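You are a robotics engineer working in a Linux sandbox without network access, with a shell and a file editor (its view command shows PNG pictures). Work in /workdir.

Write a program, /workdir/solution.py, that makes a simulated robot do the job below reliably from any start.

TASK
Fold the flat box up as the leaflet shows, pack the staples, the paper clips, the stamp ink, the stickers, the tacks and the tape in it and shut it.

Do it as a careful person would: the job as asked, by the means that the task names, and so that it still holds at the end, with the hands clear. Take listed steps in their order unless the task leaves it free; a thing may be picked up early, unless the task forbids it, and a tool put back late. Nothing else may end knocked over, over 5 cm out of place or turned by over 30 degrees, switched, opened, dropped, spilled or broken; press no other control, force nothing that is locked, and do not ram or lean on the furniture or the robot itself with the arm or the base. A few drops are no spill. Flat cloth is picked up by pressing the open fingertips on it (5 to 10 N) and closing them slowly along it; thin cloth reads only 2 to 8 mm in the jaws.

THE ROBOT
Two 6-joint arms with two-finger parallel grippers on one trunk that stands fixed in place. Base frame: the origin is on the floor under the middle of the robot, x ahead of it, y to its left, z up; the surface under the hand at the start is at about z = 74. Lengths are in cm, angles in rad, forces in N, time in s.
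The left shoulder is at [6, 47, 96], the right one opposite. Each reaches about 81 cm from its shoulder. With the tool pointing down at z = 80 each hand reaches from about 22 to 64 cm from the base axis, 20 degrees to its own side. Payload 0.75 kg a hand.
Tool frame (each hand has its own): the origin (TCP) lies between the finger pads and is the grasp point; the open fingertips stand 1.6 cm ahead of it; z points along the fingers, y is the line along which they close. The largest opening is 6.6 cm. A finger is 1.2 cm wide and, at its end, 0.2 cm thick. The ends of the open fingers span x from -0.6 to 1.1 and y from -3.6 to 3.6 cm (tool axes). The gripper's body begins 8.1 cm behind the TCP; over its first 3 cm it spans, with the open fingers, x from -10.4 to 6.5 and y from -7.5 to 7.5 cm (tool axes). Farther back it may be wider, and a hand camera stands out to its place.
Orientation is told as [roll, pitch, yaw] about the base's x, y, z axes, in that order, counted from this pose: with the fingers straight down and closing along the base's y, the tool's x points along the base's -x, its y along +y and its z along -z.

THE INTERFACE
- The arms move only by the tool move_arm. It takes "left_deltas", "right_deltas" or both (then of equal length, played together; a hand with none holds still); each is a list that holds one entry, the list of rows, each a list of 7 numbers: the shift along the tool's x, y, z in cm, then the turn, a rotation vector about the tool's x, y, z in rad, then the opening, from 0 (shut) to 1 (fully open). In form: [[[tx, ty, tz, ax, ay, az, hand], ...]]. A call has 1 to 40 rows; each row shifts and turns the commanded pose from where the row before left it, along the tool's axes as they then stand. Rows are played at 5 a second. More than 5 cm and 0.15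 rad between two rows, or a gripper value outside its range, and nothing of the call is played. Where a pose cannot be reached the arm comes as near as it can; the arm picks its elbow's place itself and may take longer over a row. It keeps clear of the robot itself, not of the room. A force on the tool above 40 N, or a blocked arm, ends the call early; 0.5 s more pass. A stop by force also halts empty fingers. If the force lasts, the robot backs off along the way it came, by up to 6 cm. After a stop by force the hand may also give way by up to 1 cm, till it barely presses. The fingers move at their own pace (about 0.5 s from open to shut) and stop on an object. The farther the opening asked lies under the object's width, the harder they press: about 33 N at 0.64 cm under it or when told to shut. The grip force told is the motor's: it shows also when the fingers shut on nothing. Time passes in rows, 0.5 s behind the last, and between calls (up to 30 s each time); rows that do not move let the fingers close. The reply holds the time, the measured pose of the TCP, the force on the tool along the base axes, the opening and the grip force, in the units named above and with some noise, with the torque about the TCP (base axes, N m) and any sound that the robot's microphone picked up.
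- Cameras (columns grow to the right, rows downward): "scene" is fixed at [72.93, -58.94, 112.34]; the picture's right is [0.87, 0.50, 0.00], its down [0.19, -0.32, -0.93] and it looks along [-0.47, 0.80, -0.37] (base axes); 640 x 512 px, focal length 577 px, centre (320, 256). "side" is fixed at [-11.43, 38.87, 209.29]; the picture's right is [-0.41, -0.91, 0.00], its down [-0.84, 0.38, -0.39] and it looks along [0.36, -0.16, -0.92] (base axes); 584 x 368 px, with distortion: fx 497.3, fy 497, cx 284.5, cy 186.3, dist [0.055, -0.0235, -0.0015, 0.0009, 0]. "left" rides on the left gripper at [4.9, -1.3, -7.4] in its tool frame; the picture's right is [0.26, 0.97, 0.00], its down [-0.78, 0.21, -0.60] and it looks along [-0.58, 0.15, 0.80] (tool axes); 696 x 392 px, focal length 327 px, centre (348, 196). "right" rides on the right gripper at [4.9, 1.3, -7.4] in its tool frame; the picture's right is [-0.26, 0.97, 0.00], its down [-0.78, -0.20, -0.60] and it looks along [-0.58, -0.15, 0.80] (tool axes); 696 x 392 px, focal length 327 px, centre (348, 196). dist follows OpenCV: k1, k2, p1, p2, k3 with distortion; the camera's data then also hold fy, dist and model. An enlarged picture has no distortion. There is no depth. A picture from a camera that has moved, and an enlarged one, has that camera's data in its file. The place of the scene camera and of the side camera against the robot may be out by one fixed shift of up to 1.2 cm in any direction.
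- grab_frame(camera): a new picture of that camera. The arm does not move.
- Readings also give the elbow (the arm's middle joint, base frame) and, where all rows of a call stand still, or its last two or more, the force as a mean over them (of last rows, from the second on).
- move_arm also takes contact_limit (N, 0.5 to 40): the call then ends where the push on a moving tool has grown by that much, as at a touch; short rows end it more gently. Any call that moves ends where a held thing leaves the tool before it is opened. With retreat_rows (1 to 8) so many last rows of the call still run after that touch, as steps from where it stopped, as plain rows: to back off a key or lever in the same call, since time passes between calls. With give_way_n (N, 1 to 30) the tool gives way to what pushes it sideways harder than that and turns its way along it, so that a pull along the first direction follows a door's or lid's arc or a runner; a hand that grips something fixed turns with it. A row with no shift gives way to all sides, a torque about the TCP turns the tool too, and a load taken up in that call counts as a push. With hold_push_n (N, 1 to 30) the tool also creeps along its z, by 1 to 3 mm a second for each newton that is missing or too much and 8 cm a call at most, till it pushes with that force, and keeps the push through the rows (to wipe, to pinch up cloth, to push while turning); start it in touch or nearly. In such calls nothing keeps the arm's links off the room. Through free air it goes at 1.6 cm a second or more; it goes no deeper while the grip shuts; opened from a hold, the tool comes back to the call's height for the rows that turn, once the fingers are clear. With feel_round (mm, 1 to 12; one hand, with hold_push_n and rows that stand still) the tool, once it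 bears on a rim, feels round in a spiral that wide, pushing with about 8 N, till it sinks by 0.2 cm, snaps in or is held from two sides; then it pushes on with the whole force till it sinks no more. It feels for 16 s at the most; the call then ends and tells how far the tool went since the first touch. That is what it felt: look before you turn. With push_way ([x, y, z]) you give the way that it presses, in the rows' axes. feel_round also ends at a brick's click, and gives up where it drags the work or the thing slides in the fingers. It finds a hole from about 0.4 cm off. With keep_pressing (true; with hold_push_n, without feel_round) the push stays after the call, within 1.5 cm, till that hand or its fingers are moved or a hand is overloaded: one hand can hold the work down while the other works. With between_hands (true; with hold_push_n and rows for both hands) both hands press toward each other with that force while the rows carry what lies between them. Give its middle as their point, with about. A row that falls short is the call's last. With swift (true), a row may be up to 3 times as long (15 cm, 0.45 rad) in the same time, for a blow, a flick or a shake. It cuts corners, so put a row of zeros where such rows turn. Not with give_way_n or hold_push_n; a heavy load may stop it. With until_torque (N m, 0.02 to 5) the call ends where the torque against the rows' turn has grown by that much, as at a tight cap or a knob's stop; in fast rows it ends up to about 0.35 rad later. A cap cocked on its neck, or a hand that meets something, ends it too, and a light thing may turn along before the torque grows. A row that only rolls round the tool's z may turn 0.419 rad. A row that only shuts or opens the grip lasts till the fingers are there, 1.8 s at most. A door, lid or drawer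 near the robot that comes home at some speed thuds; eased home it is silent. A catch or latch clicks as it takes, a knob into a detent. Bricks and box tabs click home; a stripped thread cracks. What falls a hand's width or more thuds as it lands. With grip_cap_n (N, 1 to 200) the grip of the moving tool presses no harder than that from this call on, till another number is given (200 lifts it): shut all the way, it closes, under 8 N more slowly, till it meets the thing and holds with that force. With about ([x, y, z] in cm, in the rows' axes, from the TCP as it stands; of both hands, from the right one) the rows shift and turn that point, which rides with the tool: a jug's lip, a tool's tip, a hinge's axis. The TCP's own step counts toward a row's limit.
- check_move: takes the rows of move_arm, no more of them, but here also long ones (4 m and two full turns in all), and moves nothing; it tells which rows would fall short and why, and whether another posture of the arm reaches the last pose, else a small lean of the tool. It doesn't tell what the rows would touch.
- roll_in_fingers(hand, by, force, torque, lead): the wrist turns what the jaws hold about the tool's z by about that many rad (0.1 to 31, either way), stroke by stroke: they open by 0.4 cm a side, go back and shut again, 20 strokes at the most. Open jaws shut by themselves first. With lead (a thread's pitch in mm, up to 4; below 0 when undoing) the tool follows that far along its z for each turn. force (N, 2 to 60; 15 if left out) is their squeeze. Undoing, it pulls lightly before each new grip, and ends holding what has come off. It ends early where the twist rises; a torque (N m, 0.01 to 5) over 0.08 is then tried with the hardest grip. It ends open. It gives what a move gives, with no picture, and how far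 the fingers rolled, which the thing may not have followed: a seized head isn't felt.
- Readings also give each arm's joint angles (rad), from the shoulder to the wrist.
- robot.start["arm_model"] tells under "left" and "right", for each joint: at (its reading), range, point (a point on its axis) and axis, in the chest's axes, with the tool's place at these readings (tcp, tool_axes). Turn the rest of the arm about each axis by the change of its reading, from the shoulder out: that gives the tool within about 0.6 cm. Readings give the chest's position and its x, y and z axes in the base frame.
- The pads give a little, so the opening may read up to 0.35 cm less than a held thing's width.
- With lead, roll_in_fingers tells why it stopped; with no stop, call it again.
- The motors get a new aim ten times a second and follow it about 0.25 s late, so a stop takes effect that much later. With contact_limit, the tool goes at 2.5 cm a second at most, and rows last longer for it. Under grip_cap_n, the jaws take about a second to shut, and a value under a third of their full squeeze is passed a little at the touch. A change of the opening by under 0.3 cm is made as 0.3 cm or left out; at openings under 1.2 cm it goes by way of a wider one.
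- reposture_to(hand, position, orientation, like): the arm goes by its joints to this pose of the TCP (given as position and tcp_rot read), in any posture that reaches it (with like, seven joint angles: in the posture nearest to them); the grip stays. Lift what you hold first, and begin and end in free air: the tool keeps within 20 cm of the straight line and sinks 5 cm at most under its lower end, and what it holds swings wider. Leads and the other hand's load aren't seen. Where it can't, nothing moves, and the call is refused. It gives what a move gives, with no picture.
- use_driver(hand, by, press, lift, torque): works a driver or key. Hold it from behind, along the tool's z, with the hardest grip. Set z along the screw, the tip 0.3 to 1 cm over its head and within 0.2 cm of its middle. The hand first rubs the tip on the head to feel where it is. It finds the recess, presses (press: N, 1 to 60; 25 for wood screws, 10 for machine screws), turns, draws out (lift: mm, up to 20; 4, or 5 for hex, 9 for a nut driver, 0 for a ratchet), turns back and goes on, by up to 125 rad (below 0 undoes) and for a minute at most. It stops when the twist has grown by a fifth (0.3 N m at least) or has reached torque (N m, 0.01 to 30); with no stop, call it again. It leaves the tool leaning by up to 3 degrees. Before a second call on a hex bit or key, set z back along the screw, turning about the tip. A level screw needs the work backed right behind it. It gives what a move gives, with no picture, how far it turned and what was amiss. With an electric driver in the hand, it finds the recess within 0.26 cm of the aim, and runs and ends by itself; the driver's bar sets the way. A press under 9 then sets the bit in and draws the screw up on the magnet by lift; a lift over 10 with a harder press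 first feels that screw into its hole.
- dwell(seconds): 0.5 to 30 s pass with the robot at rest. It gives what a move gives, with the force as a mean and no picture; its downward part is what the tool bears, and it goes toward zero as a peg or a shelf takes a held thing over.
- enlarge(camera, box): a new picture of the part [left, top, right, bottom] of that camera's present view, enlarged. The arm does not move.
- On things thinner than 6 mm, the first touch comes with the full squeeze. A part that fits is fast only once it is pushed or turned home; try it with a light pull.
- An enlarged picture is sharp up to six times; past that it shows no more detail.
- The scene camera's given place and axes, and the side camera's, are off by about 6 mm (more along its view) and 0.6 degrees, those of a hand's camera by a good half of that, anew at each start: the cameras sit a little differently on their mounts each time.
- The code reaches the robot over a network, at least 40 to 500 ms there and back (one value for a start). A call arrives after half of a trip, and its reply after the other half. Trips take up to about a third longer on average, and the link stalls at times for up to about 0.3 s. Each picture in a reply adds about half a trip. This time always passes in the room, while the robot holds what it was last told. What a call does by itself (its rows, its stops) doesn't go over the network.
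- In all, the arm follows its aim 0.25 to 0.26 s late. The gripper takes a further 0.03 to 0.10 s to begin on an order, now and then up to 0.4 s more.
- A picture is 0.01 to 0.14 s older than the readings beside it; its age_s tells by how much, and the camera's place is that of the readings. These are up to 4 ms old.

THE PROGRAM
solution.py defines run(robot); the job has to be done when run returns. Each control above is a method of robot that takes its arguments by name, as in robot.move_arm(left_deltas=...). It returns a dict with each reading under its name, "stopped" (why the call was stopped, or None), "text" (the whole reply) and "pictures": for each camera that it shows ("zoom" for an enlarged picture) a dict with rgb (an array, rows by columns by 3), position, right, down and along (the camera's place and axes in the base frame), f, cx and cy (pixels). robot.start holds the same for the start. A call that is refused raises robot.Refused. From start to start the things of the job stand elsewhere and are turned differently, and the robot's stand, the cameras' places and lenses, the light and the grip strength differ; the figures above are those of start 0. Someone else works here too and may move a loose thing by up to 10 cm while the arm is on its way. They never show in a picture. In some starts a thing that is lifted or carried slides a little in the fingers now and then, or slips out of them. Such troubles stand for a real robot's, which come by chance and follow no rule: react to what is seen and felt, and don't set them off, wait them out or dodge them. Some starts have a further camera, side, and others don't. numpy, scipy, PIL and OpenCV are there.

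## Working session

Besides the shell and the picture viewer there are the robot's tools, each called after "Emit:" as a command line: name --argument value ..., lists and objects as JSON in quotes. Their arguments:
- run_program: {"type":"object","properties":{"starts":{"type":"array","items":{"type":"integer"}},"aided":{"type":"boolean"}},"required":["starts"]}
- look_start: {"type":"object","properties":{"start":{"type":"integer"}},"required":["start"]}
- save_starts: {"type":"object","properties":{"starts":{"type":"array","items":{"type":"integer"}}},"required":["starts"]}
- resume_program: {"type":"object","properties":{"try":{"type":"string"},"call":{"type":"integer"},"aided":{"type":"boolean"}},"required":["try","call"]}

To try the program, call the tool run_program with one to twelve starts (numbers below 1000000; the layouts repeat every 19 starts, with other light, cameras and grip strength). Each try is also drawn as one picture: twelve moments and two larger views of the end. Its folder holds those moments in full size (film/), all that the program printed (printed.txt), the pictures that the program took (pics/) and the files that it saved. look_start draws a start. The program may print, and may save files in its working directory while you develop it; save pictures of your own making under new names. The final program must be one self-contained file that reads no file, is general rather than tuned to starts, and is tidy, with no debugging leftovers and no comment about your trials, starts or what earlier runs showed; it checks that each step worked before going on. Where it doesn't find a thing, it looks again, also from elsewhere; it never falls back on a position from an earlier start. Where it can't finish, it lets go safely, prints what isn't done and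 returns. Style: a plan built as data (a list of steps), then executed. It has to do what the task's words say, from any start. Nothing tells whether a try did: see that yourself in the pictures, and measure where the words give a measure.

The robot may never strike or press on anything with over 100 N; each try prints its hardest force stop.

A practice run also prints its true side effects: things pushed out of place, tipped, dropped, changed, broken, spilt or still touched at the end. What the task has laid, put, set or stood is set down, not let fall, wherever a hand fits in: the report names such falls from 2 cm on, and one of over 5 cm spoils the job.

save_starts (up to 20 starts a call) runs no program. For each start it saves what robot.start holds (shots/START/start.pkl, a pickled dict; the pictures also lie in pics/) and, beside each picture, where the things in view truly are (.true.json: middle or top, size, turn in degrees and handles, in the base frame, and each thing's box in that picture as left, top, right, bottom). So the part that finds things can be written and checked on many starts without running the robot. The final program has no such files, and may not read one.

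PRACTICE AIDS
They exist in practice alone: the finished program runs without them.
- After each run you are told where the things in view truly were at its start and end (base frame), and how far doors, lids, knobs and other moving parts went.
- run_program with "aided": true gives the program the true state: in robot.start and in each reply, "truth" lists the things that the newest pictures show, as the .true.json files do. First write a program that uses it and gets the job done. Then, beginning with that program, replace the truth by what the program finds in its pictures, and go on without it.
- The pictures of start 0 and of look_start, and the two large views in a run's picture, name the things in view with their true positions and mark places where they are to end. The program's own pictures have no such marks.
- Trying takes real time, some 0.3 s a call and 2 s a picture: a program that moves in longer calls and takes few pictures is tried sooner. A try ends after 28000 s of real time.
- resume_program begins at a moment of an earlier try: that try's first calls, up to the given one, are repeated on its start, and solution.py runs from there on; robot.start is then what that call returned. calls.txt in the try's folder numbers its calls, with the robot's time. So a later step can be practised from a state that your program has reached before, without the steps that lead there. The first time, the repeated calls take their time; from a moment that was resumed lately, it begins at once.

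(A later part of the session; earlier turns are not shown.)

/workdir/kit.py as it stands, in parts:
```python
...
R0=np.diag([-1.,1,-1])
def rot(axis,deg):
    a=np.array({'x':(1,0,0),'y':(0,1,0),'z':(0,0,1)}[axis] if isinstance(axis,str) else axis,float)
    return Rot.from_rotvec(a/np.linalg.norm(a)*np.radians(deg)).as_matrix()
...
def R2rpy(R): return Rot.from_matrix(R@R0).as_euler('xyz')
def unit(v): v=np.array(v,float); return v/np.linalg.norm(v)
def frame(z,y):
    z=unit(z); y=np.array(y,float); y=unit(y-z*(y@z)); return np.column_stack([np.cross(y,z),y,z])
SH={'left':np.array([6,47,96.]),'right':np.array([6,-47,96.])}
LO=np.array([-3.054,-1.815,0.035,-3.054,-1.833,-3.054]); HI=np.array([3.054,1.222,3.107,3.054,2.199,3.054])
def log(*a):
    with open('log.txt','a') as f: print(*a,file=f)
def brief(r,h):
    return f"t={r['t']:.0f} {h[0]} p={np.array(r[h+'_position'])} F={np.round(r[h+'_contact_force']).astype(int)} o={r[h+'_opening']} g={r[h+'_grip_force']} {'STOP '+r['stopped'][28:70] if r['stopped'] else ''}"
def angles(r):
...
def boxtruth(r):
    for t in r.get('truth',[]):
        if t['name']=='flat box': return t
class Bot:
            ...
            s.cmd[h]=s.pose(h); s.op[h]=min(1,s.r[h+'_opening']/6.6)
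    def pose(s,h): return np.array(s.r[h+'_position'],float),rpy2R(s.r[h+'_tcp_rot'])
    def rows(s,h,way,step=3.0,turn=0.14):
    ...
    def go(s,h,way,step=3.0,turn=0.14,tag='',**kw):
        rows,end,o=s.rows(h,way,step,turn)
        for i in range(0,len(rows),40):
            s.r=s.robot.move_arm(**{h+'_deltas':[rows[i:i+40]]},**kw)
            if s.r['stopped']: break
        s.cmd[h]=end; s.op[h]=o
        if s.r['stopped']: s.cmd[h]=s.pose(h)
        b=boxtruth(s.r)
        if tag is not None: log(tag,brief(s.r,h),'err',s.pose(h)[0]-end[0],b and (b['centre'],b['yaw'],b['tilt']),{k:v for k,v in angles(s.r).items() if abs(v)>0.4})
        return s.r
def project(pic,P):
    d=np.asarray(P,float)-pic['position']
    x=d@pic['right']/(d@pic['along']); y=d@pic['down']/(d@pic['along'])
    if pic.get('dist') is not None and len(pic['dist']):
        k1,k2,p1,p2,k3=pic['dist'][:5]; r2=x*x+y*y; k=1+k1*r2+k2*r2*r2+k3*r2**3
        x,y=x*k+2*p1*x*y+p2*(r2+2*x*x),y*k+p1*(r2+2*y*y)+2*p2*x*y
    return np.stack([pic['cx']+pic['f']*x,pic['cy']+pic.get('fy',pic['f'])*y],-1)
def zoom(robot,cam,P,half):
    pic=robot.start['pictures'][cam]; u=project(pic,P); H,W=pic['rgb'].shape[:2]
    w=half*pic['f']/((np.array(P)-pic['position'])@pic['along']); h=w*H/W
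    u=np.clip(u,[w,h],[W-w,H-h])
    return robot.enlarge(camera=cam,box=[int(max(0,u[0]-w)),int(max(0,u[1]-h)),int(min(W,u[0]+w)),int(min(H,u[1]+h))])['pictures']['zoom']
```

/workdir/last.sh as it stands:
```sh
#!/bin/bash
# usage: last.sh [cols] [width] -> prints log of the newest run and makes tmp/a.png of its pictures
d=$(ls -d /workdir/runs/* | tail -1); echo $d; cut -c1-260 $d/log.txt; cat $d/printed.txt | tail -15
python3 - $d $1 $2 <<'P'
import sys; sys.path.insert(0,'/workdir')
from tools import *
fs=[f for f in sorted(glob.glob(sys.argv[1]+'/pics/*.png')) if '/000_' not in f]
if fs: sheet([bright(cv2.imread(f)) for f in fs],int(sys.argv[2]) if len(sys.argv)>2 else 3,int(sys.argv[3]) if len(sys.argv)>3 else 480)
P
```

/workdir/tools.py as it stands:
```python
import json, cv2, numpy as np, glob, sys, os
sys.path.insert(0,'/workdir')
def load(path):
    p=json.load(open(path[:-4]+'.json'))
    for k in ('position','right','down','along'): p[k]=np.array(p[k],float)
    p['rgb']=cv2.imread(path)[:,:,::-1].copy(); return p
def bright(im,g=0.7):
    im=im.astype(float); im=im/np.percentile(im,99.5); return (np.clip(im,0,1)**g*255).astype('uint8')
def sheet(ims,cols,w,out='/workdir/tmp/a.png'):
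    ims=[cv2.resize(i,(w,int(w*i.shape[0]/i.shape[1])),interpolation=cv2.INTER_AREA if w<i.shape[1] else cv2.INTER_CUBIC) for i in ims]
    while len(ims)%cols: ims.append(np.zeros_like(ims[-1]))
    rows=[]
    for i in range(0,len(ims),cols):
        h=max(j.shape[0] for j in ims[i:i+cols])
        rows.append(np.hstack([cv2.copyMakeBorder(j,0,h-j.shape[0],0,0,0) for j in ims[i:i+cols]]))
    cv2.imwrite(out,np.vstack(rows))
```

Emit:
run_program --starts '[11]' --aided true

```text
start 11: the program ran to its end; ended at 27 s after 14 calls; force stops 0; side effects: none; picture: runs/005_start11/film.png
truly, at the start (base frame, cm): flat box middle [42.7, 23.6, 74.1], turned -3.0 degrees; staples middle [33.3, -20.1, 75.3], turned -22.0 degrees; flat box inside top [42.7, 23.8, 74.3], turned -3.0 degrees; paper clips middle [41.3, -23.9, 75.4], turned -29.0 degrees; stamp ink middle [36.6, -13.1, 75.7], turned -23.0 degrees; stickers middle [44.6, -16.8, 75.3], turned -27.0 degrees; tacks middle [39.9, -6.0, 75.4], turned -20.0 degrees; tape middle [47.9, -9.7, 75.3], turned -28.0 degrees; grey goods tray middle [40.6, -14.9, 74.6], turned -25.0 degrees; flat box left front ear middle [29.3, 13.0, 74.1], turned to -0.0 degrees (shut 90.0, open 0.0); flat box inner wall middle [41.8, 6.4, 74.1], turned to -0.0 degrees (shut 90.0, open 0.0); flat box wall top middle [41.9, 9.3, 74.1], turned to -0.0 degrees (shut 90.0, open 0.0); flat box front wall middle [42.1, 12.3, 74.1], turned to -0.0 degrees (shut 90.0, open 0.0); flat box left side middle [29.9, 24.3, 74.1], turned to 0.0 degrees (shut 90.0, open 0.0); flat box right front ear middle [54.9, 11.7, 74.1], turned to -0.0 degrees (shut 90.0, open 0.0); flat box left back ear middle [30.5, 35.5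, 74.1], turned to 0.0 degrees (shut 90.0, open 0.0)
truly, at the end (base frame, cm): flat box middle [41.7, 23.5, 74.1], turned -4.0 degrees; staples middle [33.3, -20.1, 75.3], turned -22.0 degrees; flat box inside top [41.7, 23.7, 74.3], turned -4.0 degrees; paper clips middle [41.3, -23.9, 75.4], turned -29.0 degrees; stamp ink middle [36.6, -13.1, 75.7], turned -23.0 degrees; stickers middle [44.6, -16.8, 75.3], turned -27.0 degrees; tacks middle [39.9, -6.0, 75.4], turned -20.0 degrees; tape middle [47.9, -9.7, 75.3], turned -28.0 degrees; flat box left side middle [28.9, 24.5, 74.2], turned to 0.2 degrees (shut 90.0, open 0.0); flat box left front ear middle [28.1, 13.2, 74.2], turned to 0.0 degrees (shut 90.0, open 0.0); flat box left back ear middle [29.8, 35.7, 74.2], turned to 0.0 degrees (shut 90.0, open 0.0); flat box front wall middle [40.9, 12.2, 74.2], turned to 0.0 degrees (shut 90.0, open 0.0); flat box back wall middle [42.5, 34.8, 74.2], turned to 0.0 degrees (shut 90.0, open 0.0); flat box wall top middle [40.6, 9.3, 74.2], turned to 0.0 degrees (shut 90.0, open 0.0); flat box inner wall middle [40.4, 6.3, 74.2], turned to 0.0 degrees (shut 90.0, open 0.0); flat box left lid wing middle [31.6, 46.8, 74.2], turned to 0.0 degrees (shut 90.0, open 0.0)
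truly, parts that move: flat box left front ear turns from 90 (shut) to 0 (open) degrees: -0 at the start, -0 to -0 on the way, 0 at the end; flat box inner wall turns from 90 (shut) to 0 (open) degrees: -0 at the start, -0 to -0 on the way, 0 at the end; flat box wall top turns from 90 (shut) to 0 (open) degrees: -0 at the start, -0 to -0 on the way, 0 at the end; flat box front wall turns from 90 (shut) to 0 (open) degrees: -0 at the start, -0 to -0 on the way, 0 at the end; flat box left side turns from 90 (shut) to 0 (open) degrees: 0 at the start, 0 to 0.2 on the way, 0.2 at the end; flat box right front ear turns from 90 (shut) to 0 (open) degrees: -0 at the start, -0 to -0 on the way, -0 at the end; flat box left back ear turns from 90 (shut) to 0 (open) degrees: 0 at the start, 0 to 0 on the way, 0 at the end; flat box back wall turns from 90 (shut) to 0 (open) degrees: -0 at the start, -0 to -0 on the way, 0 at the end
```

```bash
cd /workdir; ./last.sh
```

```text
/workdir/runs/005_start11
above t=3 l p=[29.92 23.43 80.25] F=[ 1 -1  1] o=6.59 g=0.1  err [ 0.09 -0.64  0.62] ([42.7, 23.6, 74.1], -3.0, 0) {}
touch t=7 l p=[29.95 23.44 75.71] F=[-1  2  5] o=6.59 g=0.1 STOP ): the force on the tool changed by as muc err [ 0.12 -0.63  1.08] ([42.7, 23.6, 74.1], -3.0, 0) {}
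press t=8 l p=[30.   23.48 75.69] F=[-2 -1  7] o=6.55 g=0.1  err [ 0.17 -0.59  0.48] ([42.8, 23.6, 74.1], -3.0, 0) {}
close t=15 l p=[30.11 23.53 75.72] F=[ 0 -2  7] o=6.1 g=2.9  err [ 0.28 -0.54  0.51] ([42.7, 23.6, 74.1], -3.0, 0) {}
tilt 3 t=17 l p=[30.25 23.9  75.94] F=[0 1 5] o=4.85 g=0.8  err [ 0.26 -0.17  0.41] ([42.2, 23.6, 74.1], -4.0, 0) {}
tilt 10 t=18 l p=[29.96 24.1  76.01] F=[-2  1  1] o=2.81 g=0.0  err [-0.25  0.05  0.13] ([41.7, 23.5, 74.1], -4.0, 0) {}
tilt 20 t=20 l p=[30.38 24.04 76.49] F=[-1  2  1] o=0.0 g=18.0  err [-0.22  0.01  0.17] ([41.7, 23.5, 74.1], -4.0, 0) {}
tilt 30 t=21 l p=[30.88 23.96 76.79] F=[-1  1  1] o=0.0 g=17.9  err [-0.18 -0.05  0.09] ([41.7, 23.5, 74.1], -4.0, 0) {}
tilt 40 t=23 l p=[31.41 24.05 77.06] F=[-2  1  1] o=0.0 g=17.9  err [-0.17  0.07  0.08] ([41.7, 23.5, 74.1], -4.0, 0) {}
open t=25 l p=[31.36 23.99 77.23] F=[-4  1  6] o=6.51 g=0.0  err [-0.22  0.01  0.25] ([41.7, 23.5, 74.1], -4.0, 0) {}
up t=26 l p=[31.19 24.07 84.26] F=[ 0  0 -1] o=6.59 g=0.0  err [-0.39  0.09 -0.72] ([41.7, 23.5, 74.1], -4.0, 0) {}
```

View /workdir/tmp/a.png

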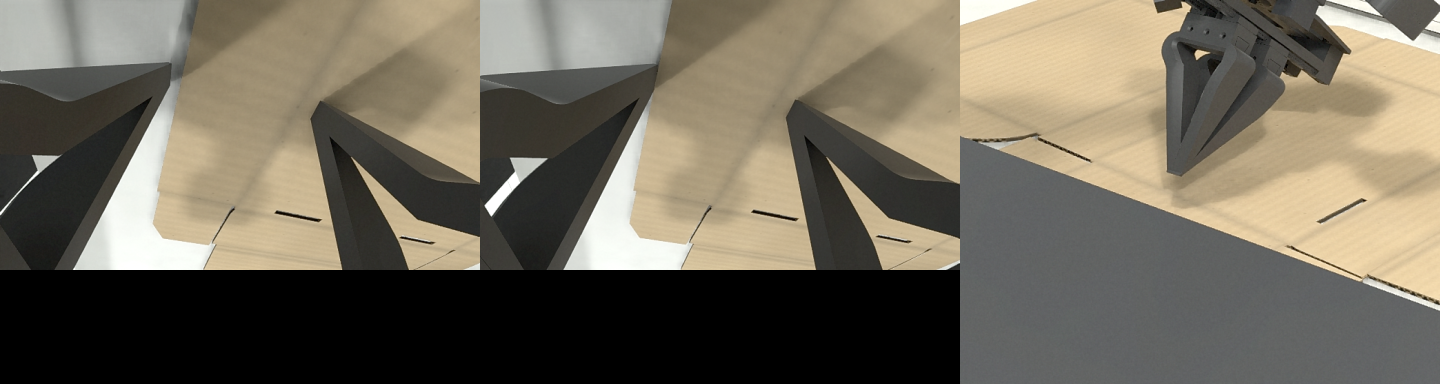

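```bash
cd /workdir; cat >> kit.py <<'E'
def tcp(P,R,y=0,z=1.5,x=0.2): return np.array(P)-R@[x,y,z]
L1,L2,L3,BEND=30.59,30.0,19.97,0.1974
def ik(h,p,R,flip=False):
    """joint angles (6) or None"""
    s=-1 if h=='left' else 1
    w=p-L3*R[:,2]-SH[h]; phi=np.arctan2(w[1],w[0]); r=np.hypot(w[0],w[1]); d=np.hypot(r,w[2])
    if d>L1+L2-0.01: return None
    al=np.arctan2(r,w[2])-np.arccos((L1*L1+d*d-L2*L2)/(2*L1*d)); be=np.pi-np.arccos((L1*L1+L2*L2-d*d)/(2*L1*L2))
    F=rot('z',np.degrees(phi))@rot('y',np.degrees(al+be-np.pi/2))
    M=F.T@R@np.array([[0,0,-1.],[0,1,0],[1,0,0]]).T.T.T
    return al,be,phi,F
def fk(h,q):
    s=-1 if h=='left' else 1; D=np.degrees
    A=rot('z',s*D(q[0]))@rot('y',D(q[1])); e=SH[h]+A@[6,0,30.]
    A=A@rot('y',D(q[2])-90); w=e+A@[L2,0,0]
    A=A@rot('x',s*D(q[3]))@rot('y',D(q[4]))@rot('x',s*D(q[5]))
    R=A@np.array([[0,0,1.],[0,1,0],[-1,0,0]])
    return w+L3*R[:,2],R,e,w
def ik(h,p,R,flip=False):
    s=-1 if h=='left' else 1
    w=p-L3*R[:,2]-SH[h]; phi=np.arctan2(w[1],w[0]); r=np.hypot(w[0],w[1]); d=np.hypot(r,w[2])
    if d>L1+L2-0.01: return None
    al=np.arctan2(r,w[2])-np.arccos((L1*L1+d*d-L2*L2)/(2*L1*d)); be=np.pi-np.arccos((L1*L1+L2*L2-d*d)/(2*L1*L2))
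    F=rot('z',np.degrees(phi))@rot('y',np.degrees(al+be-np.pi/2))
    M=F.T@R@np.array([[0,0,1.],[0,1,0],[-1,0,0]]).T
    a,b,c=Rot.from_matrix(M).as_euler('XYX')
    if flip: a,b,c=a-np.pi*np.sign(a),-b,c-np.pi*np.sign(c)
    return np.array([s*phi,al-BEND,be+BEND,s*a,b,s*c])
def joints(r,h): return np.delete(np.array(r[h+'_joint angles']),2)
E
python3 - <<'E'
s=open('/workdir/kit.py').read()
i=s.index('def ik('); j=s.index('def fk(')
open('/workdir/kit.py','w').write(s[:i]+s[j:])
exec(open('/workdir/kit.py').read())
np.set_printoptions(precision=3)
for k in (0,13):
  d=pickle.load(open(f'/workdir/shots/{k}/start.pkl','rb'))
  for h in SH:
    q=joints(d,h); p,R,e,w=fk(h,q); print(p,d[h+'_position'],R2rpy(R),d[h+'_tcp_rot'],ik(h,p,R)-q)
p,R,e,w=fk('left',[0.471, 0.627,0.995, 0.234, 1.997, 0.469]); print(p,R2rpy(R))
E
cat > exp.py <<'E'
def run(robot):
    b=Bot(robot)
    t=boxtruth(robot.start); c=np.array(t['centre']); c[2]=74; B=rot('z',t['yaw'])
    W=lambda *p: c+B@p
    H=W(3,-5,0.3); d=unit((H-SH['right'])*[1,1,0]); R=frame(d+[0,0,-1],np.cross([0,0,1],d))
    b.go('left',[(W(-14,6,20),R0,1)],tag=None)
    b.go('right',[(tcp(H+[0,0,14],R),R,0),(tcp(H+[0,0,3],R),R,0)],tag='hold above')
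    b.go('right',[(tcp(H+[0,0,-2],R),R,0)],contact_limit=3,step=0.4,tag='touch')
    b.go('right',[(b.pose('right')[0]-[0,0,0.8],R,0)],tag='press')
    Rf=lambda a: B@rot('y',a)@frame([0,0,-1],[1,0,0])
    R=Rf(-35); I=W(-17.5,0,0)
    b.go('left',[(tcp(I+[0,0,10],R,-3.4),R,1),(tcp(I+[0,0,3],R,-3.4),R,1)],tag='above')
    b.go('left',[(tcp(I+[0,0,-2],R,-3.4),R,1)],contact_limit=3,step=0.4,tag='touch')
    p=b.pose('left')[0]; z=(p+R@[0.2,-3.4,1.5])[2]-74
    for u,dz in ((-17.5,-0.2),(-16,-0.2),(-15,-0.2),(-14.3,-0.2),(-14.3,0.5),(-14.3,1.0),(-14,1.5),(-13.5,2),(-13,2.5)):
        b.go('left',[(tcp(W(u,0,z+dz),R,-3.4),R,1)],step=0.4,tag=f'u {u} {dz}')
        if u in (-14.3,-13): zoom(robot,'scene',W(-15,0,2),7)
E
cat kit.py exp.py > solution.py
```

```text
[33.031 12.655 98.019] [32.98, 12.65, 98.07] [ 0.019  0.015 -0.003] [0.017, 0.014, -0.004] [ 0.  0. -0. -0.  0.  0.]
[ 33.317 -11.43  101.778] [33.3, -11.47, 101.8] [-0.018  0.017  0.007] [-0.018, 0.016, 0.005] [ 0.  0. -0.  0.  0.  0.]
[ 30.892  17.252 105.597] [30.85, 17.29, 105.6] [ 0.014  0.015 -0.004] [0.016, 0.014, -0.004] [ 0.  0. -0.  0.  0.  0.]
[ 33.261 -70.941 102.942] [33.23, -70.93, 102.95] [0.016 0.023 0.   ] [0.016, 0.023, 0.0] [-0.  0. -0.  0.  0. -0.]
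[42.646 23.608 97.996] [-0.005  0.529 -0.048]
```

Emit:
run_program --starts '[2]' --aided true

```text
start 2: the program ran to its end; ended at 29 s after 19 calls; force stops 0; side effects: flat box is still touched; picture: runs/006_start2/film.png
truly, at the start (base frame, cm): flat box middle [42.9, 16.9, 74.1], turned -11.0 degrees; staples middle [49.0, -31.4, 75.3], turned 63.0 degrees; flat box inside top [43.0, 17.1, 74.3], turned -11.0 degrees; paper clips middle [53.4, -23.8, 75.4], turned 56.0 degrees; stamp ink middle [42.3, -27.6, 75.7], turned 62.0 degrees; stickers middle [46.6, -19.9, 75.3], turned 58.0 degrees; tacks middle [35.5, -23.7, 75.4], turned 65.0 degrees; tape middle [39.9, -16.1, 75.3], turned 57.0 degrees; grey goods tray middle [44.5, -23.7, 74.6], turned 60.0 degrees; flat box left front ear middle [28.3, 8.2, 74.1], turned to -0.0 degrees (shut 90.0, open 0.0); flat box front wall middle [40.9, 5.8, 74.1], turned to -0.0 degrees (shut 90.0, open 0.0); flat box wall top middle [40.3, 2.8, 74.1], turned to -0.0 degrees (shut 90.0, open 0.0); flat box left side middle [30.3, 19.3, 74.1], turned to 0.0 degrees (shut 90.0, open 0.0); flat box inner wall middle [39.8, -0.1, 74.1], turned to -0.0 degrees (shut 90.0, open 0.0); flat box left back ear middle [32.4, 30.3, 74.1], turned to 0.0 degrees (shut 90.0, open 0.0); flat box right front ear middle [53.5, 3.5, 74.1], turned to -0.0 degrees (shut 90.0, open 0.0)
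truly, at the end (base frame, cm): flat box middle [43.0, 17.0, 74.1], turned -10.0 degrees; staples middle [49.0, -31.4, 75.3], turned 63.0 degrees; flat box inside top [43.0, 17.2, 74.3], turned -10.0 degrees; paper clips middle [53.4, -23.8, 75.4], turned 56.0 degrees; stamp ink middle [42.3, -27.6, 75.7], turned 62.0 degrees; stickers middle [46.6, -19.9, 75.3], turned 58.0 degrees; tacks middle [35.5, -23.7, 75.4], turned 65.0 degrees; tape middle [39.9, -16.1, 75.3], turned 57.0 degrees; flat box front wall middle [41.0, 5.9, 74.1], turned to 0.0 degrees (shut 90.0, open 0.0); flat box wall top middle [40.4, 2.9, 74.2], turned to -0.0 degrees (shut 90.0, open 0.0); flat box right front ear middle [53.6, 3.6, 74.2], turned to 0.0 degrees (shut 90.0, open 0.0); flat box inner wall middle [39.9, 0.0, 74.2], turned to -0.0 degrees (shut 90.0, open 0.0); flat box right side middle [55.6, 14.7, 74.2], turned to 0.0 degrees (shut 90.0, open 0.0); flat box left side middle [30.4, 19.3, 74.1], turned to 0.0 degrees (shut 90.0, open 0.0); flat box left front ear middle [28.4, 8.3, 74.1], turned to 0.0 degrees (shut 90.0, open 0.0); flat box back wall middle [45.1, 28.1, 74.1], turned to 0.0 degrees (shut 90.0, open 0.0)
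truly, parts that move: flat box left front ear turns from 90 (shut) to 0 (open) degrees: -0 at the start, -0 to -0 on the way, 0 at the end; flat box front wall turns from 90 (shut) to 0 (open) degrees: -0 at the start, -0 to -0 on the way, 0 at the end; flat box wall top turns from 90 (shut) to 0 (open) degrees: -0 at the start, -0 to -0 on the way, -0 at the end; flat box left side turns from 90 (shut) to 0 (open) degrees: 0 at the start, 0 to 0 on the way, 0 at the end; flat box inner wall turns from 90 (shut) to 0 (open) degrees: -0 at the start, -0 to -0 on the way, -0 at the end; flat box left back ear turns from 90 (shut) to 0 (open) degrees: 0 at the start, 0 to 0 on the way, 0 at the end; flat box right front ear turns from 90 (shut) to 0 (open) degrees: -0 at the start, -0 to -0 on the way, 0 at the end; flat box back wall turns from 90 (shut) to 0 (open) degrees: -0 at the start, -0 to -0 on the way, 0 at the end
```

```bash
cd /workdir; ./last.sh 4 400
```

```text
/workdir/runs/006_start2
hold above t=7 r p=[44.65 10.15 78.06] F=[-2 -3  1] o=0.0 g=24.0  err [ 0.27 -0.5  -0.44] ([42.9, 16.9, 74.1], -11.0, 0) {}
touch t=9 r p=[44.71 10.32 76.48] F=[1 2 2] o=0.0 g=24.1 STOP ): the force on the tool changed by as muc err [ 0.33 -0.33  2.98] ([43.0, 17.0, 74.1], -10.0, 0) {}
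press t=10 r p=[44.67 10.55 76.59] F=[0 0 1] o=0.0 g=24.3  err [-0.04  0.23  0.91] ([43.0, 17.0, 74.1], -10.0, 0) {}
above t=14 l p=[27.88 19.2  81.99] F=[0 0 1] o=6.6 g=0.1  err [ 0.31 -0.48  1.81] ([43.0, 17.0, 74.1], -10.0, 0) {}
touch t=15 l p=[27.89 19.19 81.94] F=[ 0 -1  1] o=6.6 g=0.1  err [ 0.32 -0.49  6.76] ([43.0, 17.0, 74.1], -10.0, 0) {}
u -17.5 -0.2 t=19 l p=[27.58 19.86 87.64] F=[ 0  0 -1] o=6.6 g=0.0  err [0.01 0.18 5.9 ] ([43.0, 17.0, 74.1], -10.0, 0) {}
u -16 -0.2 t=20 l p=[28.84 19.31 88.14] F=[-2  1  0] o=6.6 g=0.0  err [-0.21 -0.08  6.4 ] ([43.0, 17.0, 74.1], -10.0, 0) {}
u -15 -0.2 t=22 l p=[29.82 19.14 88.1 ] F=[-1  3  0] o=6.6 g=0.1  err [-0.21 -0.06  6.36] ([43.0, 17.0, 74.1], -10.0, 0) {}
u -14.3 -0.2 t=22 l p=[30.6  19.05 88.15] F=[-1  2  0] o=6.6 g=0.0  err [-0.11 -0.01  6.41] ([43.0, 17.0, 74.1], -10.0, 0) {}
u -14.3 0.5 t=24 l p=[30.5  19.11 88.14] F=[-1  0 -2] o=6.6 g=0.0  err [-0.21  0.05  5.7 ] ([43.0, 17.0, 74.1], -10.0, 0) {}
u -14.3 1.0 t=25 l p=[30.49 19.09 88.72] F=[-1  0 -1] o=6.6 g=0.0  err [-0.22  0.03  5.78] ([43.0, 17.0, 74.1], -10.0, 0) {}
u -14 1.5 t=26 l p=[30.78 19.07 89.23] F=[ 0  0 -1] o=6.6 g=0.1  err [-0.23  0.06  5.79] ([43.0, 17.0, 74.1], -10.0, 0) {}
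u -13.5 2 t=27 l p=[31.26 18.97 89.72] F=[ 0 -1 -2] o=6.6 g=0.0  err [-0.24  0.06  5.78] ([43.0, 17.0, 74.1], -10.0, 0) {}
u -13 2.5 t=28 l p=[31.81 18.86 90.17] F=[ 0  0 -1] o=6.6 g=0.1  err [-0.18  0.04  5.73] ([43.0, 17.0, 74.1], -10.0, 0) {}
```

View /workdir/tmp/a.png

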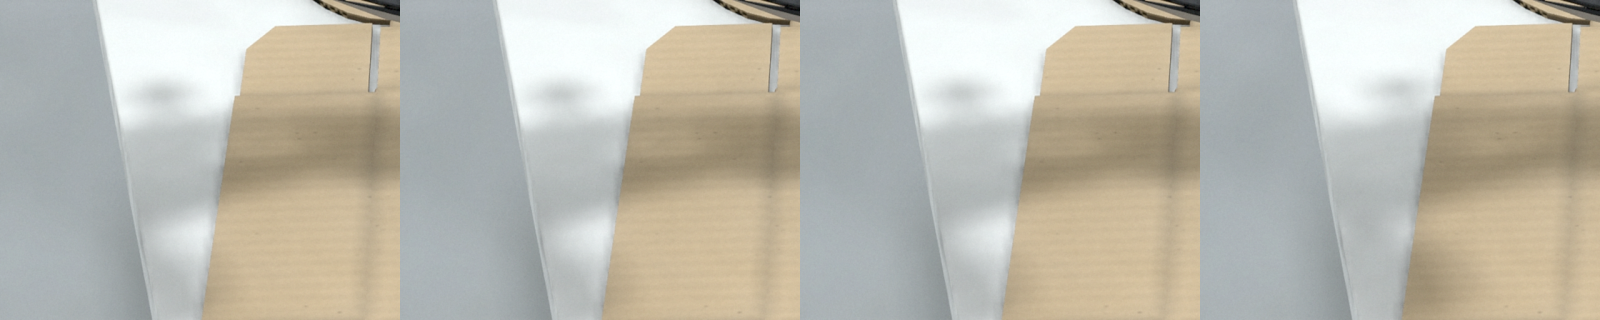

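```bash
cd /workdir; python3 - <<'E'
s=open('kit.py').read()
s=s.replace("""        b=boxtruth(s.r)
""","""        b=boxtruth(s.r)
        for l in s.r['text'].split('\\n'):
            if not l.startswith(('t:','left_','right_','chest','left joints','right joints','stopped in')): log('   >>',l)
""")
open('kit.py','w').write(s)
exec(s)
c=np.array([42.9,16.9,74]); B=rot('z',-11); W=lambda *p: c+B@p
Rf=lambda a: B@rot('y',a)@frame([0,0,-1],[1,0,0])
R=Rf(-35); I=W(-17.5,0,0)
for z in (10,5,0):
    q=ik('left',tcp(I+[0,0,z],R,-3.4),R); print(q,fk('left',q)[2:])
H=W(3,-5,0.3); d=unit((H-SH['right'])*[1,1,0]); R=frame(d+[0,0,-1],np.cross([0,0,1],d))
q=ik('right',tcp(H,R),R); print(q,R)
E
cat > exp.py <<'E'
def chk(b,h,P,R):
    p,Q=b.cmd[h]
    rows=b.rows(h,[(P,R,1)],step=50,turn=1.0)[0]
    r=b.robot.check_move(**{h+'_deltas':[rows]}); return r['text']
def run(robot):
    b=Bot(robot)
    b.go('left',[([36,20,92],R0,1)],tag=None)
    for yaw in (0,90):
      for tilt in (0,35):
        R=rot('y',-tilt)@rot('z',-yaw)@R0
        b.go('left',[([36,20,92],R,1)],tag=None)
        for x in (16,20,24,28,32):
            p,Q=b.cmd['left']
            way=[([x,20,100],R,1)]+[([x,20,z],R,1) for z in range(98,74,-2)]
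            rows=b.rows('left',way,step=50,turn=1.0)[0]
            log(yaw,tilt,x,b.robot.check_move(left_deltas=[rows])['text'])
E
cat kit.py exp.py > solution.py
```

```text
[ 1.18  0.03  2.37 -0.99  0.61  0.22] (array([  8.67,  40.49, 125.77]), array([ 16.33,  21.86, 103.54]))
[ 1.18  0.2   2.4  -1.26  0.53  0.54] (array([ 10.46,  36.15, 124.26]), array([16.33, 21.86, 98.54]))
[ 1.18  0.38  2.4  -1.59  0.5   0.91] (array([ 12.34,  31.57, 121.64]), array([16.33, 21.86, 93.54]))
[ 0.98  1.08  1.02 -0.    0.25  0.  ] [[-0.39 -0.83  0.39]
 [-0.59  0.55  0.59]
 [-0.71  0.   -0.71]]
```

Emit:
run_program --starts '[13]'

```text
start 13: the program ran to its end; ended at 19 s after 25 calls; force stops 0; side effects: none; picture: runs/007_start13/film.png
truly, at the start (base frame, cm): flat box middle [52.1, 31.9, 74.1], turned 21.0 degrees; staples middle [60.8, -20.1, 75.3], turned 78.0 degrees; flat box inside top [52.1, 32.1, 74.3], turned 21.0 degrees; paper clips middle [63.2, -11.6, 75.4], turned 71.0 degrees; stamp ink middle [53.3, -18.0, 75.7], turned 77.0 degrees; stickers middle [55.6, -9.5, 75.3], turned 73.0 degrees; tacks middle [45.8, -16.0, 75.4], turned 80.0 degrees; tape middle [48.1, -7.5, 75.3], turned 72.0 degrees; flat box left side middle [40.1, 27.4, 74.1], turned to 0.0 degrees (shut 90.0, open 0.0); flat box left front ear middle [44.2, 16.9, 74.1], turned to -0.0 degrees (shut 90.0, open 0.0); flat box left back ear middle [36.1, 37.9, 74.1], turned to 0.0 degrees (shut 90.0, open 0.0); flat box front wall middle [56.2, 21.4, 74.1], turned to -0.0 degrees (shut 90.0, open 0.0); flat box wall top middle [57.2, 18.6, 74.1], turned to -0.0 degrees (shut 90.0, open 0.0); flat box inner wall middle [58.3, 15.8, 74.1], turned to -0.0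 degrees (shut 90.0, open 0.0); flat box back wall middle [48.1, 42.5, 74.1], turned to -0.0 degrees (shut 90.0, open 0.0); flat box left lid wing middle [33.1, 48.7, 74.1], turned to 0.0 degrees (shut 90.0, open 0.0)
truly, at the end (base frame, cm): flat box middle [52.1, 31.9, 74.1], turned 21.0 degrees; staples middle [60.8, -20.1, 75.3], turned 78.0 degrees; flat box inside top [52.1, 32.1, 74.3], turned 21.0 degrees; paper clips middle [63.2, -11.6, 75.4], turned 71.0 degrees; stamp ink middle [53.3, -18.0, 75.7], turned 77.0 degrees; stickers middle [55.6, -9.5, 75.3], turned 73.0 degrees; tacks middle [45.8, -16.0, 75.4], turned 80.0 degrees; tape middle [48.1, -7.5, 75.3], turned 72.0 degrees; flat box left side middle [40.1, 27.4, 74.1], turned to 0.0 degrees (shut 90.0, open 0.0); flat box left front ear middle [44.2, 16.9, 74.1], turned to -0.0 degrees (shut 90.0, open 0.0); flat box left back ear middle [36.1, 37.9, 74.1], turned to 0.0 degrees (shut 90.0, open 0.0); flat box front wall middle [56.2, 21.4, 74.1], turned to -0.0 degrees (shut 90.0, open 0.0); flat box wall top middle [57.2, 18.6, 74.1], turned to -0.0 degrees (shut 90.0, open 0.0); flat box inner wall middle [58.3, 15.8, 74.1], turned to -0.0 degrees (shut 90.0, open 0.0); flat box back wall middle [48.1, 42.5, 74.1], turned to -0.0 degrees (shut 90.0, open 0.0); flat box left lid wing middle [33.1, 48.7, 74.1], turned to 0.0 degrees (shut 90.0, open 0.0)
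truly, parts that move: flat box left side turns from 90 (shut) to 0 (open) degrees: 0 at the start, 0 to 0 on the way, 0 at the end; flat box left front ear turns from 90 (shut) to 0 (open) degrees: -0 at the start, -0 to -0 on the way, -0 at the end; flat box left back ear turns from 90 (shut) to 0 (open) degrees: 0 at the start, 0 to 0 on the way, 0 at the end; flat box front wall turns from 90 (shut) to 0 (open) degrees: -0 at the start, -0 to -0 on the way, -0 at the end; flat box wall top turns from 90 (shut) to 0 (open) degrees: -0 at the start, -0 to -0 on the way, -0 at the end; flat box inner wall turns from 90 (shut) to 0 (open) degrees: -0 at the start, -0 to -0 on the way, -0 at the end; flat box back wall turns from 90 (shut) to 0 (open) degrees: -0 at the start, -0 to -0 on the way, -0 at the end; flat box left lid wing turns from 90 (shut) to 0 (open) degrees: 0 at the start, 0 to 0 on the way, 0 at the end
```

```bash
cd /workdir; ./last.sh 4 400
```

```text
/workdir/runs/007_start13
0 0 16 left hand would fall short: row 9, 10, 11, 12, 13 (row 9: the arm would meet the robot's body; short by 0.8 cm and 0.0 rad; no clear posture reaches the last pose from here)
0 0 20 left hand would fall short: row 12, 13 (row 12: the arm would meet the robot's body; short by 0.5 cm and 0.0 rad; no clear posture reaches the last pose from here; it does with the tool turned by [-0.192, 0.192, 0.0] rad about the base axes)
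0 0 24 every row is in reach
0 0 28 every row is in reach
0 0 32 every row is in reach
0 35 16 left hand would fall short: row 9, 10, 11, 12, 13 (row 9: the arm would meet the robot's body; short by 1.1 cm and 0.0 rad; no clear posture reaches the last pose from here)
0 35 20 left hand would fall short: row 11, 12, 13 (row 11: the arm would meet the robot's body; short by 2.1 cm and 0.0 rad; no clear posture reaches the last pose from here)
0 35 24 left hand would fall short: row 11, 12, 13 (row 11: the arm would meet the robot's body; short by 0.6 cm and 0.0 rad; no clear posture reaches the last pose from here; it does with the tool turned by [0.0, 0.524, -0.017] rad about the base axes)
0 35 28 every row is in reach
0 35 32 every row is in reach
90 0 16 left hand would fall short: row 9, 10, 11, 12, 13 (row 9: the arm would meet the robot's body; short by 0.8 cm and 0.0 rad; no clear posture reaches the last pose from here)
90 0 20 left hand would fall short: row 9, 10, 11, 12, 13 (row 9: the arm would meet the robot's body; short by 0.9 cm and 0.0 rad; no clear posture reaches the last pose from here)
90 0 24 every row is in reach
90 0 28 every row is in reach
90 0 32 every row is in reach
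90 35 16 left hand would fall short: row 8, 9, 10, 11, 12, 13 (row 8: the arm would meet the robot's body; short by 0.7 cm and 0.0 rad; no clear posture reaches the last pose from here)
90 35 20 left hand would fall short: row 9, 10, 11, 12, 13 (row 9: the arm would meet the robot's body; short by 2.1 cm and 0.0 rad; no clear posture reaches the last pose from here)
90 35 24 left hand would fall short: row 10, 11, 12, 13 (row 10: the arm would meet the robot's body; short by 1.6 cm and 0.0 rad; no clear posture reaches the last pose from here)
90 35 28 left hand would fall short: row 11, 12, 13 (row 11: the arm would meet the robot's body; short by 1.0 cm and 0.0 rad; no clear posture reaches the last pose from here; it does with the tool turned by [0.0, 0.262, 0.0] rad about the base axes)
90 35 32 every row is in reach
```

```bash
cd /workdir; python3 - <<'E'
from tools import *
exec(open('kit.py').read()+open('model.py').read())
S=3.0
x,y=np.meshgrid(np.arange(105,0,-1/S),np.arange(90,-50,-1/S),indexing='ij')
P=np.stack([x,y,0*x+74],-1)
px=lambda X,Y:(int((90-Y)*S),int((105-X)*S))
ims=[]
for s in range(19):
    p=load(f'shots/{s}/pics/000_side.png'); uv=project(p,P).astype('float32')
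    im=bright(cv2.remap(p['rgb'][:,:,::-1].copy(),uv[...,0],uv[...,1],cv2.INTER_LINEAR),0.9)
    for k in range(20,101,20): cv2.line(im,px(k,90),px(k,86),(0,0,255)); cv2.putText(im,str(k),px(k,86),0,0.3,(0,0,255))
    cv2.line(im,px(16,90),px(16,-50),(0,0,255)); cv2.line(im,px(105,0),px(100,0),(0,0,255))
    cv2.circle(im,px(6,47),int(60*S),(255,0,0)); cv2.circle(im,px(6,-47),int(60*S),(0,160,0)); cv2.circle(im,px(6,-47),int(73*S),(0,160,0))
    cv2.putText(im,str(s),(30,20),0,0.7,(0,0,255),2)
    ims.append(im)
sheet(ims,4,420)
E
```

```text
(no output)
```

View /workdir/tmp/a.png

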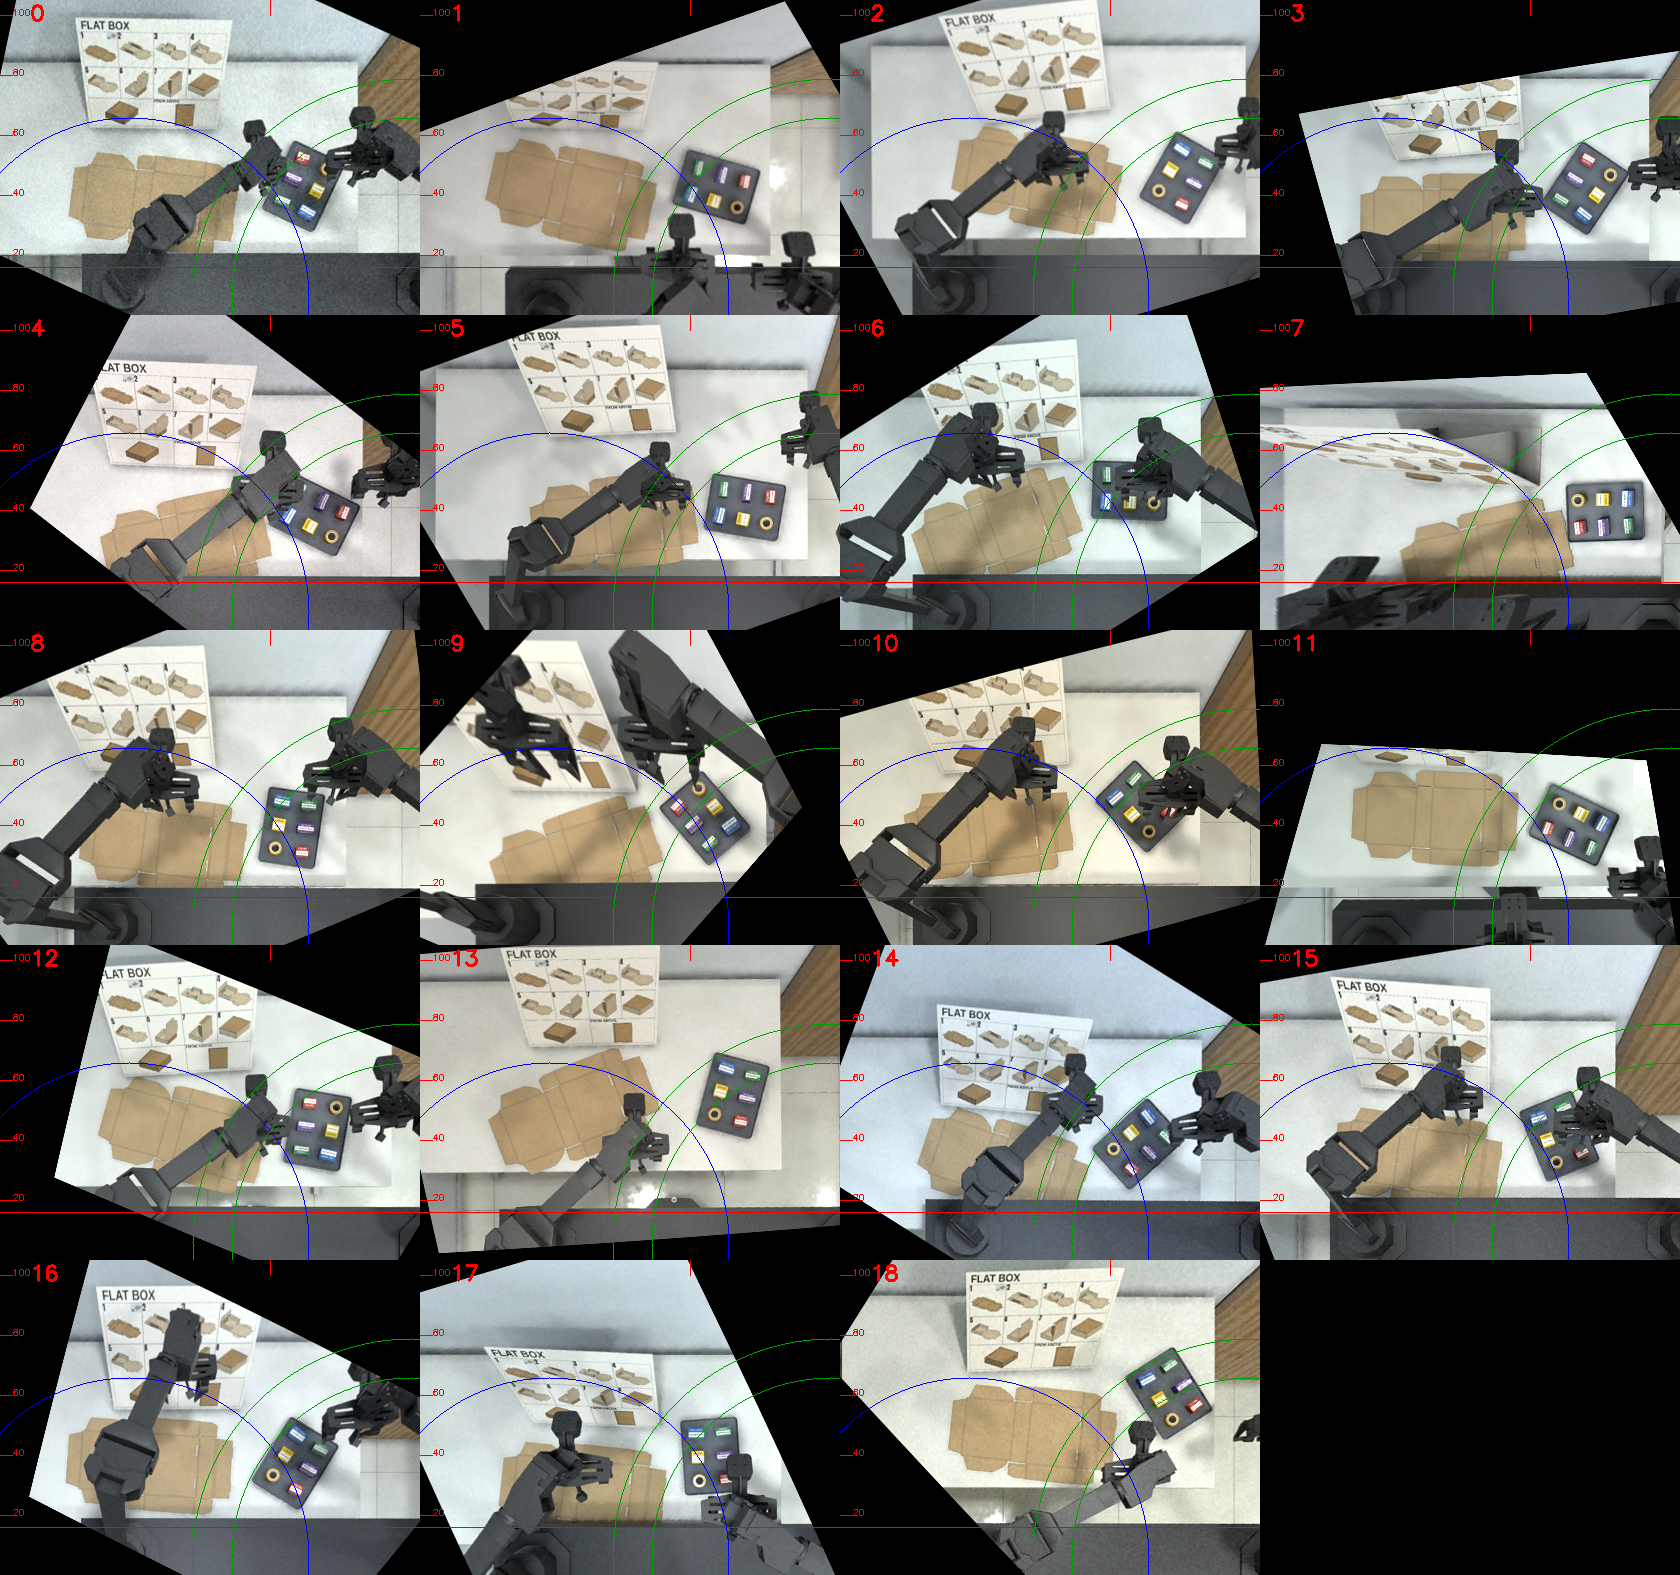

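```bash
cd /workdir; cat > exp.py <<'E'
def run(robot):
    b=Bot(robot); rng=np.random.default_rng(1)
    t=boxtruth(robot.start); c=np.array(t['centre']); c[2]=74; B=rot('z',t['yaw'])
    W=lambda *p: c+B@p
    data=[]
    def rec(pic):
        r=b.r; d=dict(cmd=b.cmd['left'],q=joints(r,'left'),pose=b.pose('left'),F=r['left_contact_force'],t=r['t'],short='short' in r['text'],truth=r['truth'])
        if pic: d['pic']=dict(robot.grab_frame(camera='left')['pictures']['left'])
        data.append(d)
    last=np.zeros(3)
    for i in range(22):
        while True:
            R=B@rot('z',rng.uniform(-110,110))@rot('y',rng.uniform(0,40))@rot('x',rng.uniform(-25,25))@R0
            P=W(rng.uniform(-8,6),rng.uniform(-12,22),rng.uniform(12,22))
            q=ik('left',P,R)
            if q is not None and (q>LO+0.1).all() and (q<HI-0.1).all() and q[4]>0.4 and abs(q[3])<1.4: break
        b.go('left',[(P,R,1)],tag=None); rec(True)
        d=unit(rng.normal(size=3))*0.4
        for k in (1,2,3,4,3,2,1,0)[:8 if i<6 else 0]:
            b.go('left',[(P+d*k,R,1)],tag=None); rec(k in (4,0))
    pickle.dump(data,open('data.pkl','wb'))
E
cat kit.py exp.py > solution.py
```

```text
(no output)
```

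Emit:
run_program --starts '[11]' --aided true

```text
start 11: the program ran to its end; ended at 131 s after 104 calls; force stops 0; side effects: none; picture: runs/008_start11/film.png
truly, at the start (base frame, cm): flat box middle [42.7, 23.6, 74.1], turned -3.0 degrees; staples middle [33.3, -20.1, 75.3], turned -22.0 degrees; flat box inside top [42.7, 23.8, 74.3], turned -3.0 degrees; paper clips middle [41.3, -23.9, 75.4], turned -29.0 degrees; stamp ink middle [36.6, -13.1, 75.7], turned -23.0 degrees; stickers middle [44.6, -16.8, 75.3], turned -27.0 degrees; tacks middle [39.9, -6.0, 75.4], turned -20.0 degrees; tape middle [47.9, -9.7, 75.3], turned -28.0 degrees; grey goods tray middle [40.6, -14.9, 74.6], turned -25.0 degrees; flat box left front ear middle [29.3, 13.0, 74.1], turned to -0.0 degrees (shut 90.0, open 0.0); flat box inner wall middle [41.8, 6.4, 74.1], turned to -0.0 degrees (shut 90.0, open 0.0); flat box wall top middle [41.9, 9.3, 74.1], turned to -0.0 degrees (shut 90.0, open 0.0); flat box front wall middle [42.1, 12.3, 74.1], turned to -0.0 degrees (shut 90.0, open 0.0); flat box left side middle [29.9, 24.3, 74.1], turned to 0.0 degrees (shut 90.0, open 0.0); flat box right front ear middle [54.9, 11.7, 74.1], turned to -0.0 degrees (shut 90.0, open 0.0); flat box left back ear middle [30.5, 35.5, 74.1], turned to 0.0 degrees (shut 90.0, open 0.0)
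truly, at the end (base frame, cm): flat box middle [42.7, 23.6, 74.1], turned -3.0 degrees; staples middle [33.3, -20.1, 75.3], turned -22.0 degrees; flat box inside top [42.7, 23.8, 74.3], turned -3.0 degrees; paper clips middle [41.3, -23.9, 75.4], turned -29.0 degrees; stamp ink middle [36.6, -13.1, 75.7], turned -23.0 degrees; stickers middle [44.6, -16.8, 75.3], turned -27.0 degrees; tacks middle [39.9, -6.0, 75.4], turned -20.0 degrees; tape middle [47.9, -9.7, 75.3], turned -28.0 degrees; flat box left side middle [29.9, 24.3, 74.1], turned to 0.0 degrees (shut 90.0, open 0.0); flat box left front ear middle [29.3, 13.0, 74.1], turned to -0.0 degrees (shut 90.0, open 0.0); flat box front wall middle [42.1, 12.3, 74.1], turned to -0.0 degrees (shut 90.0, open 0.0); flat box wall top middle [41.9, 9.3, 74.1], turned to -0.0 degrees (shut 90.0, open 0.0); flat box inner wall middle [41.8, 6.4, 74.1], turned to -0.0 degrees (shut 90.0, open 0.0); flat box left back ear middle [30.5, 35.5, 74.1], turned to 0.0 degrees (shut 90.0, open 0.0); flat box back wall middle [43.3, 34.9, 74.1], turned to -0.0 degrees (shut 90.0, open 0.0); grey goods tray middle [40.6, -14.9, 74.6], turned -25.0 degrees
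truly, parts that move: flat box left front ear turns from 90 (shut) to 0 (open) degrees: -0 at the start, -0 to -0 on the way, -0 at the end; flat box inner wall turns from 90 (shut) to 0 (open) degrees: -0 at the start, -0 to -0 on the way, -0 at the end; flat box wall top turns from 90 (shut) to 0 (open) degrees: -0 at the start, -0 to -0 on the way, -0 at the end; flat box front wall turns from 90 (shut) to 0 (open) degrees: -0 at the start, -0 to -0 on the way, -0 at the end; flat box left side turns from 90 (shut) to 0 (open) degrees: 0 at the start, 0 to 0 on the way, 0 at the end; flat box right front ear turns from 90 (shut) to 0 (open) degrees: -0 at the start, -0 to -0 on the way, -0 at the end; flat box left back ear turns from 90 (shut) to 0 (open) degrees: 0 at the start, 0 to 0 on the way, 0 at the end; flat box right side turns from 90 (shut) to 0 (open) degrees: 0 at the start, 0 to 0 on the way, 0 at the end
```

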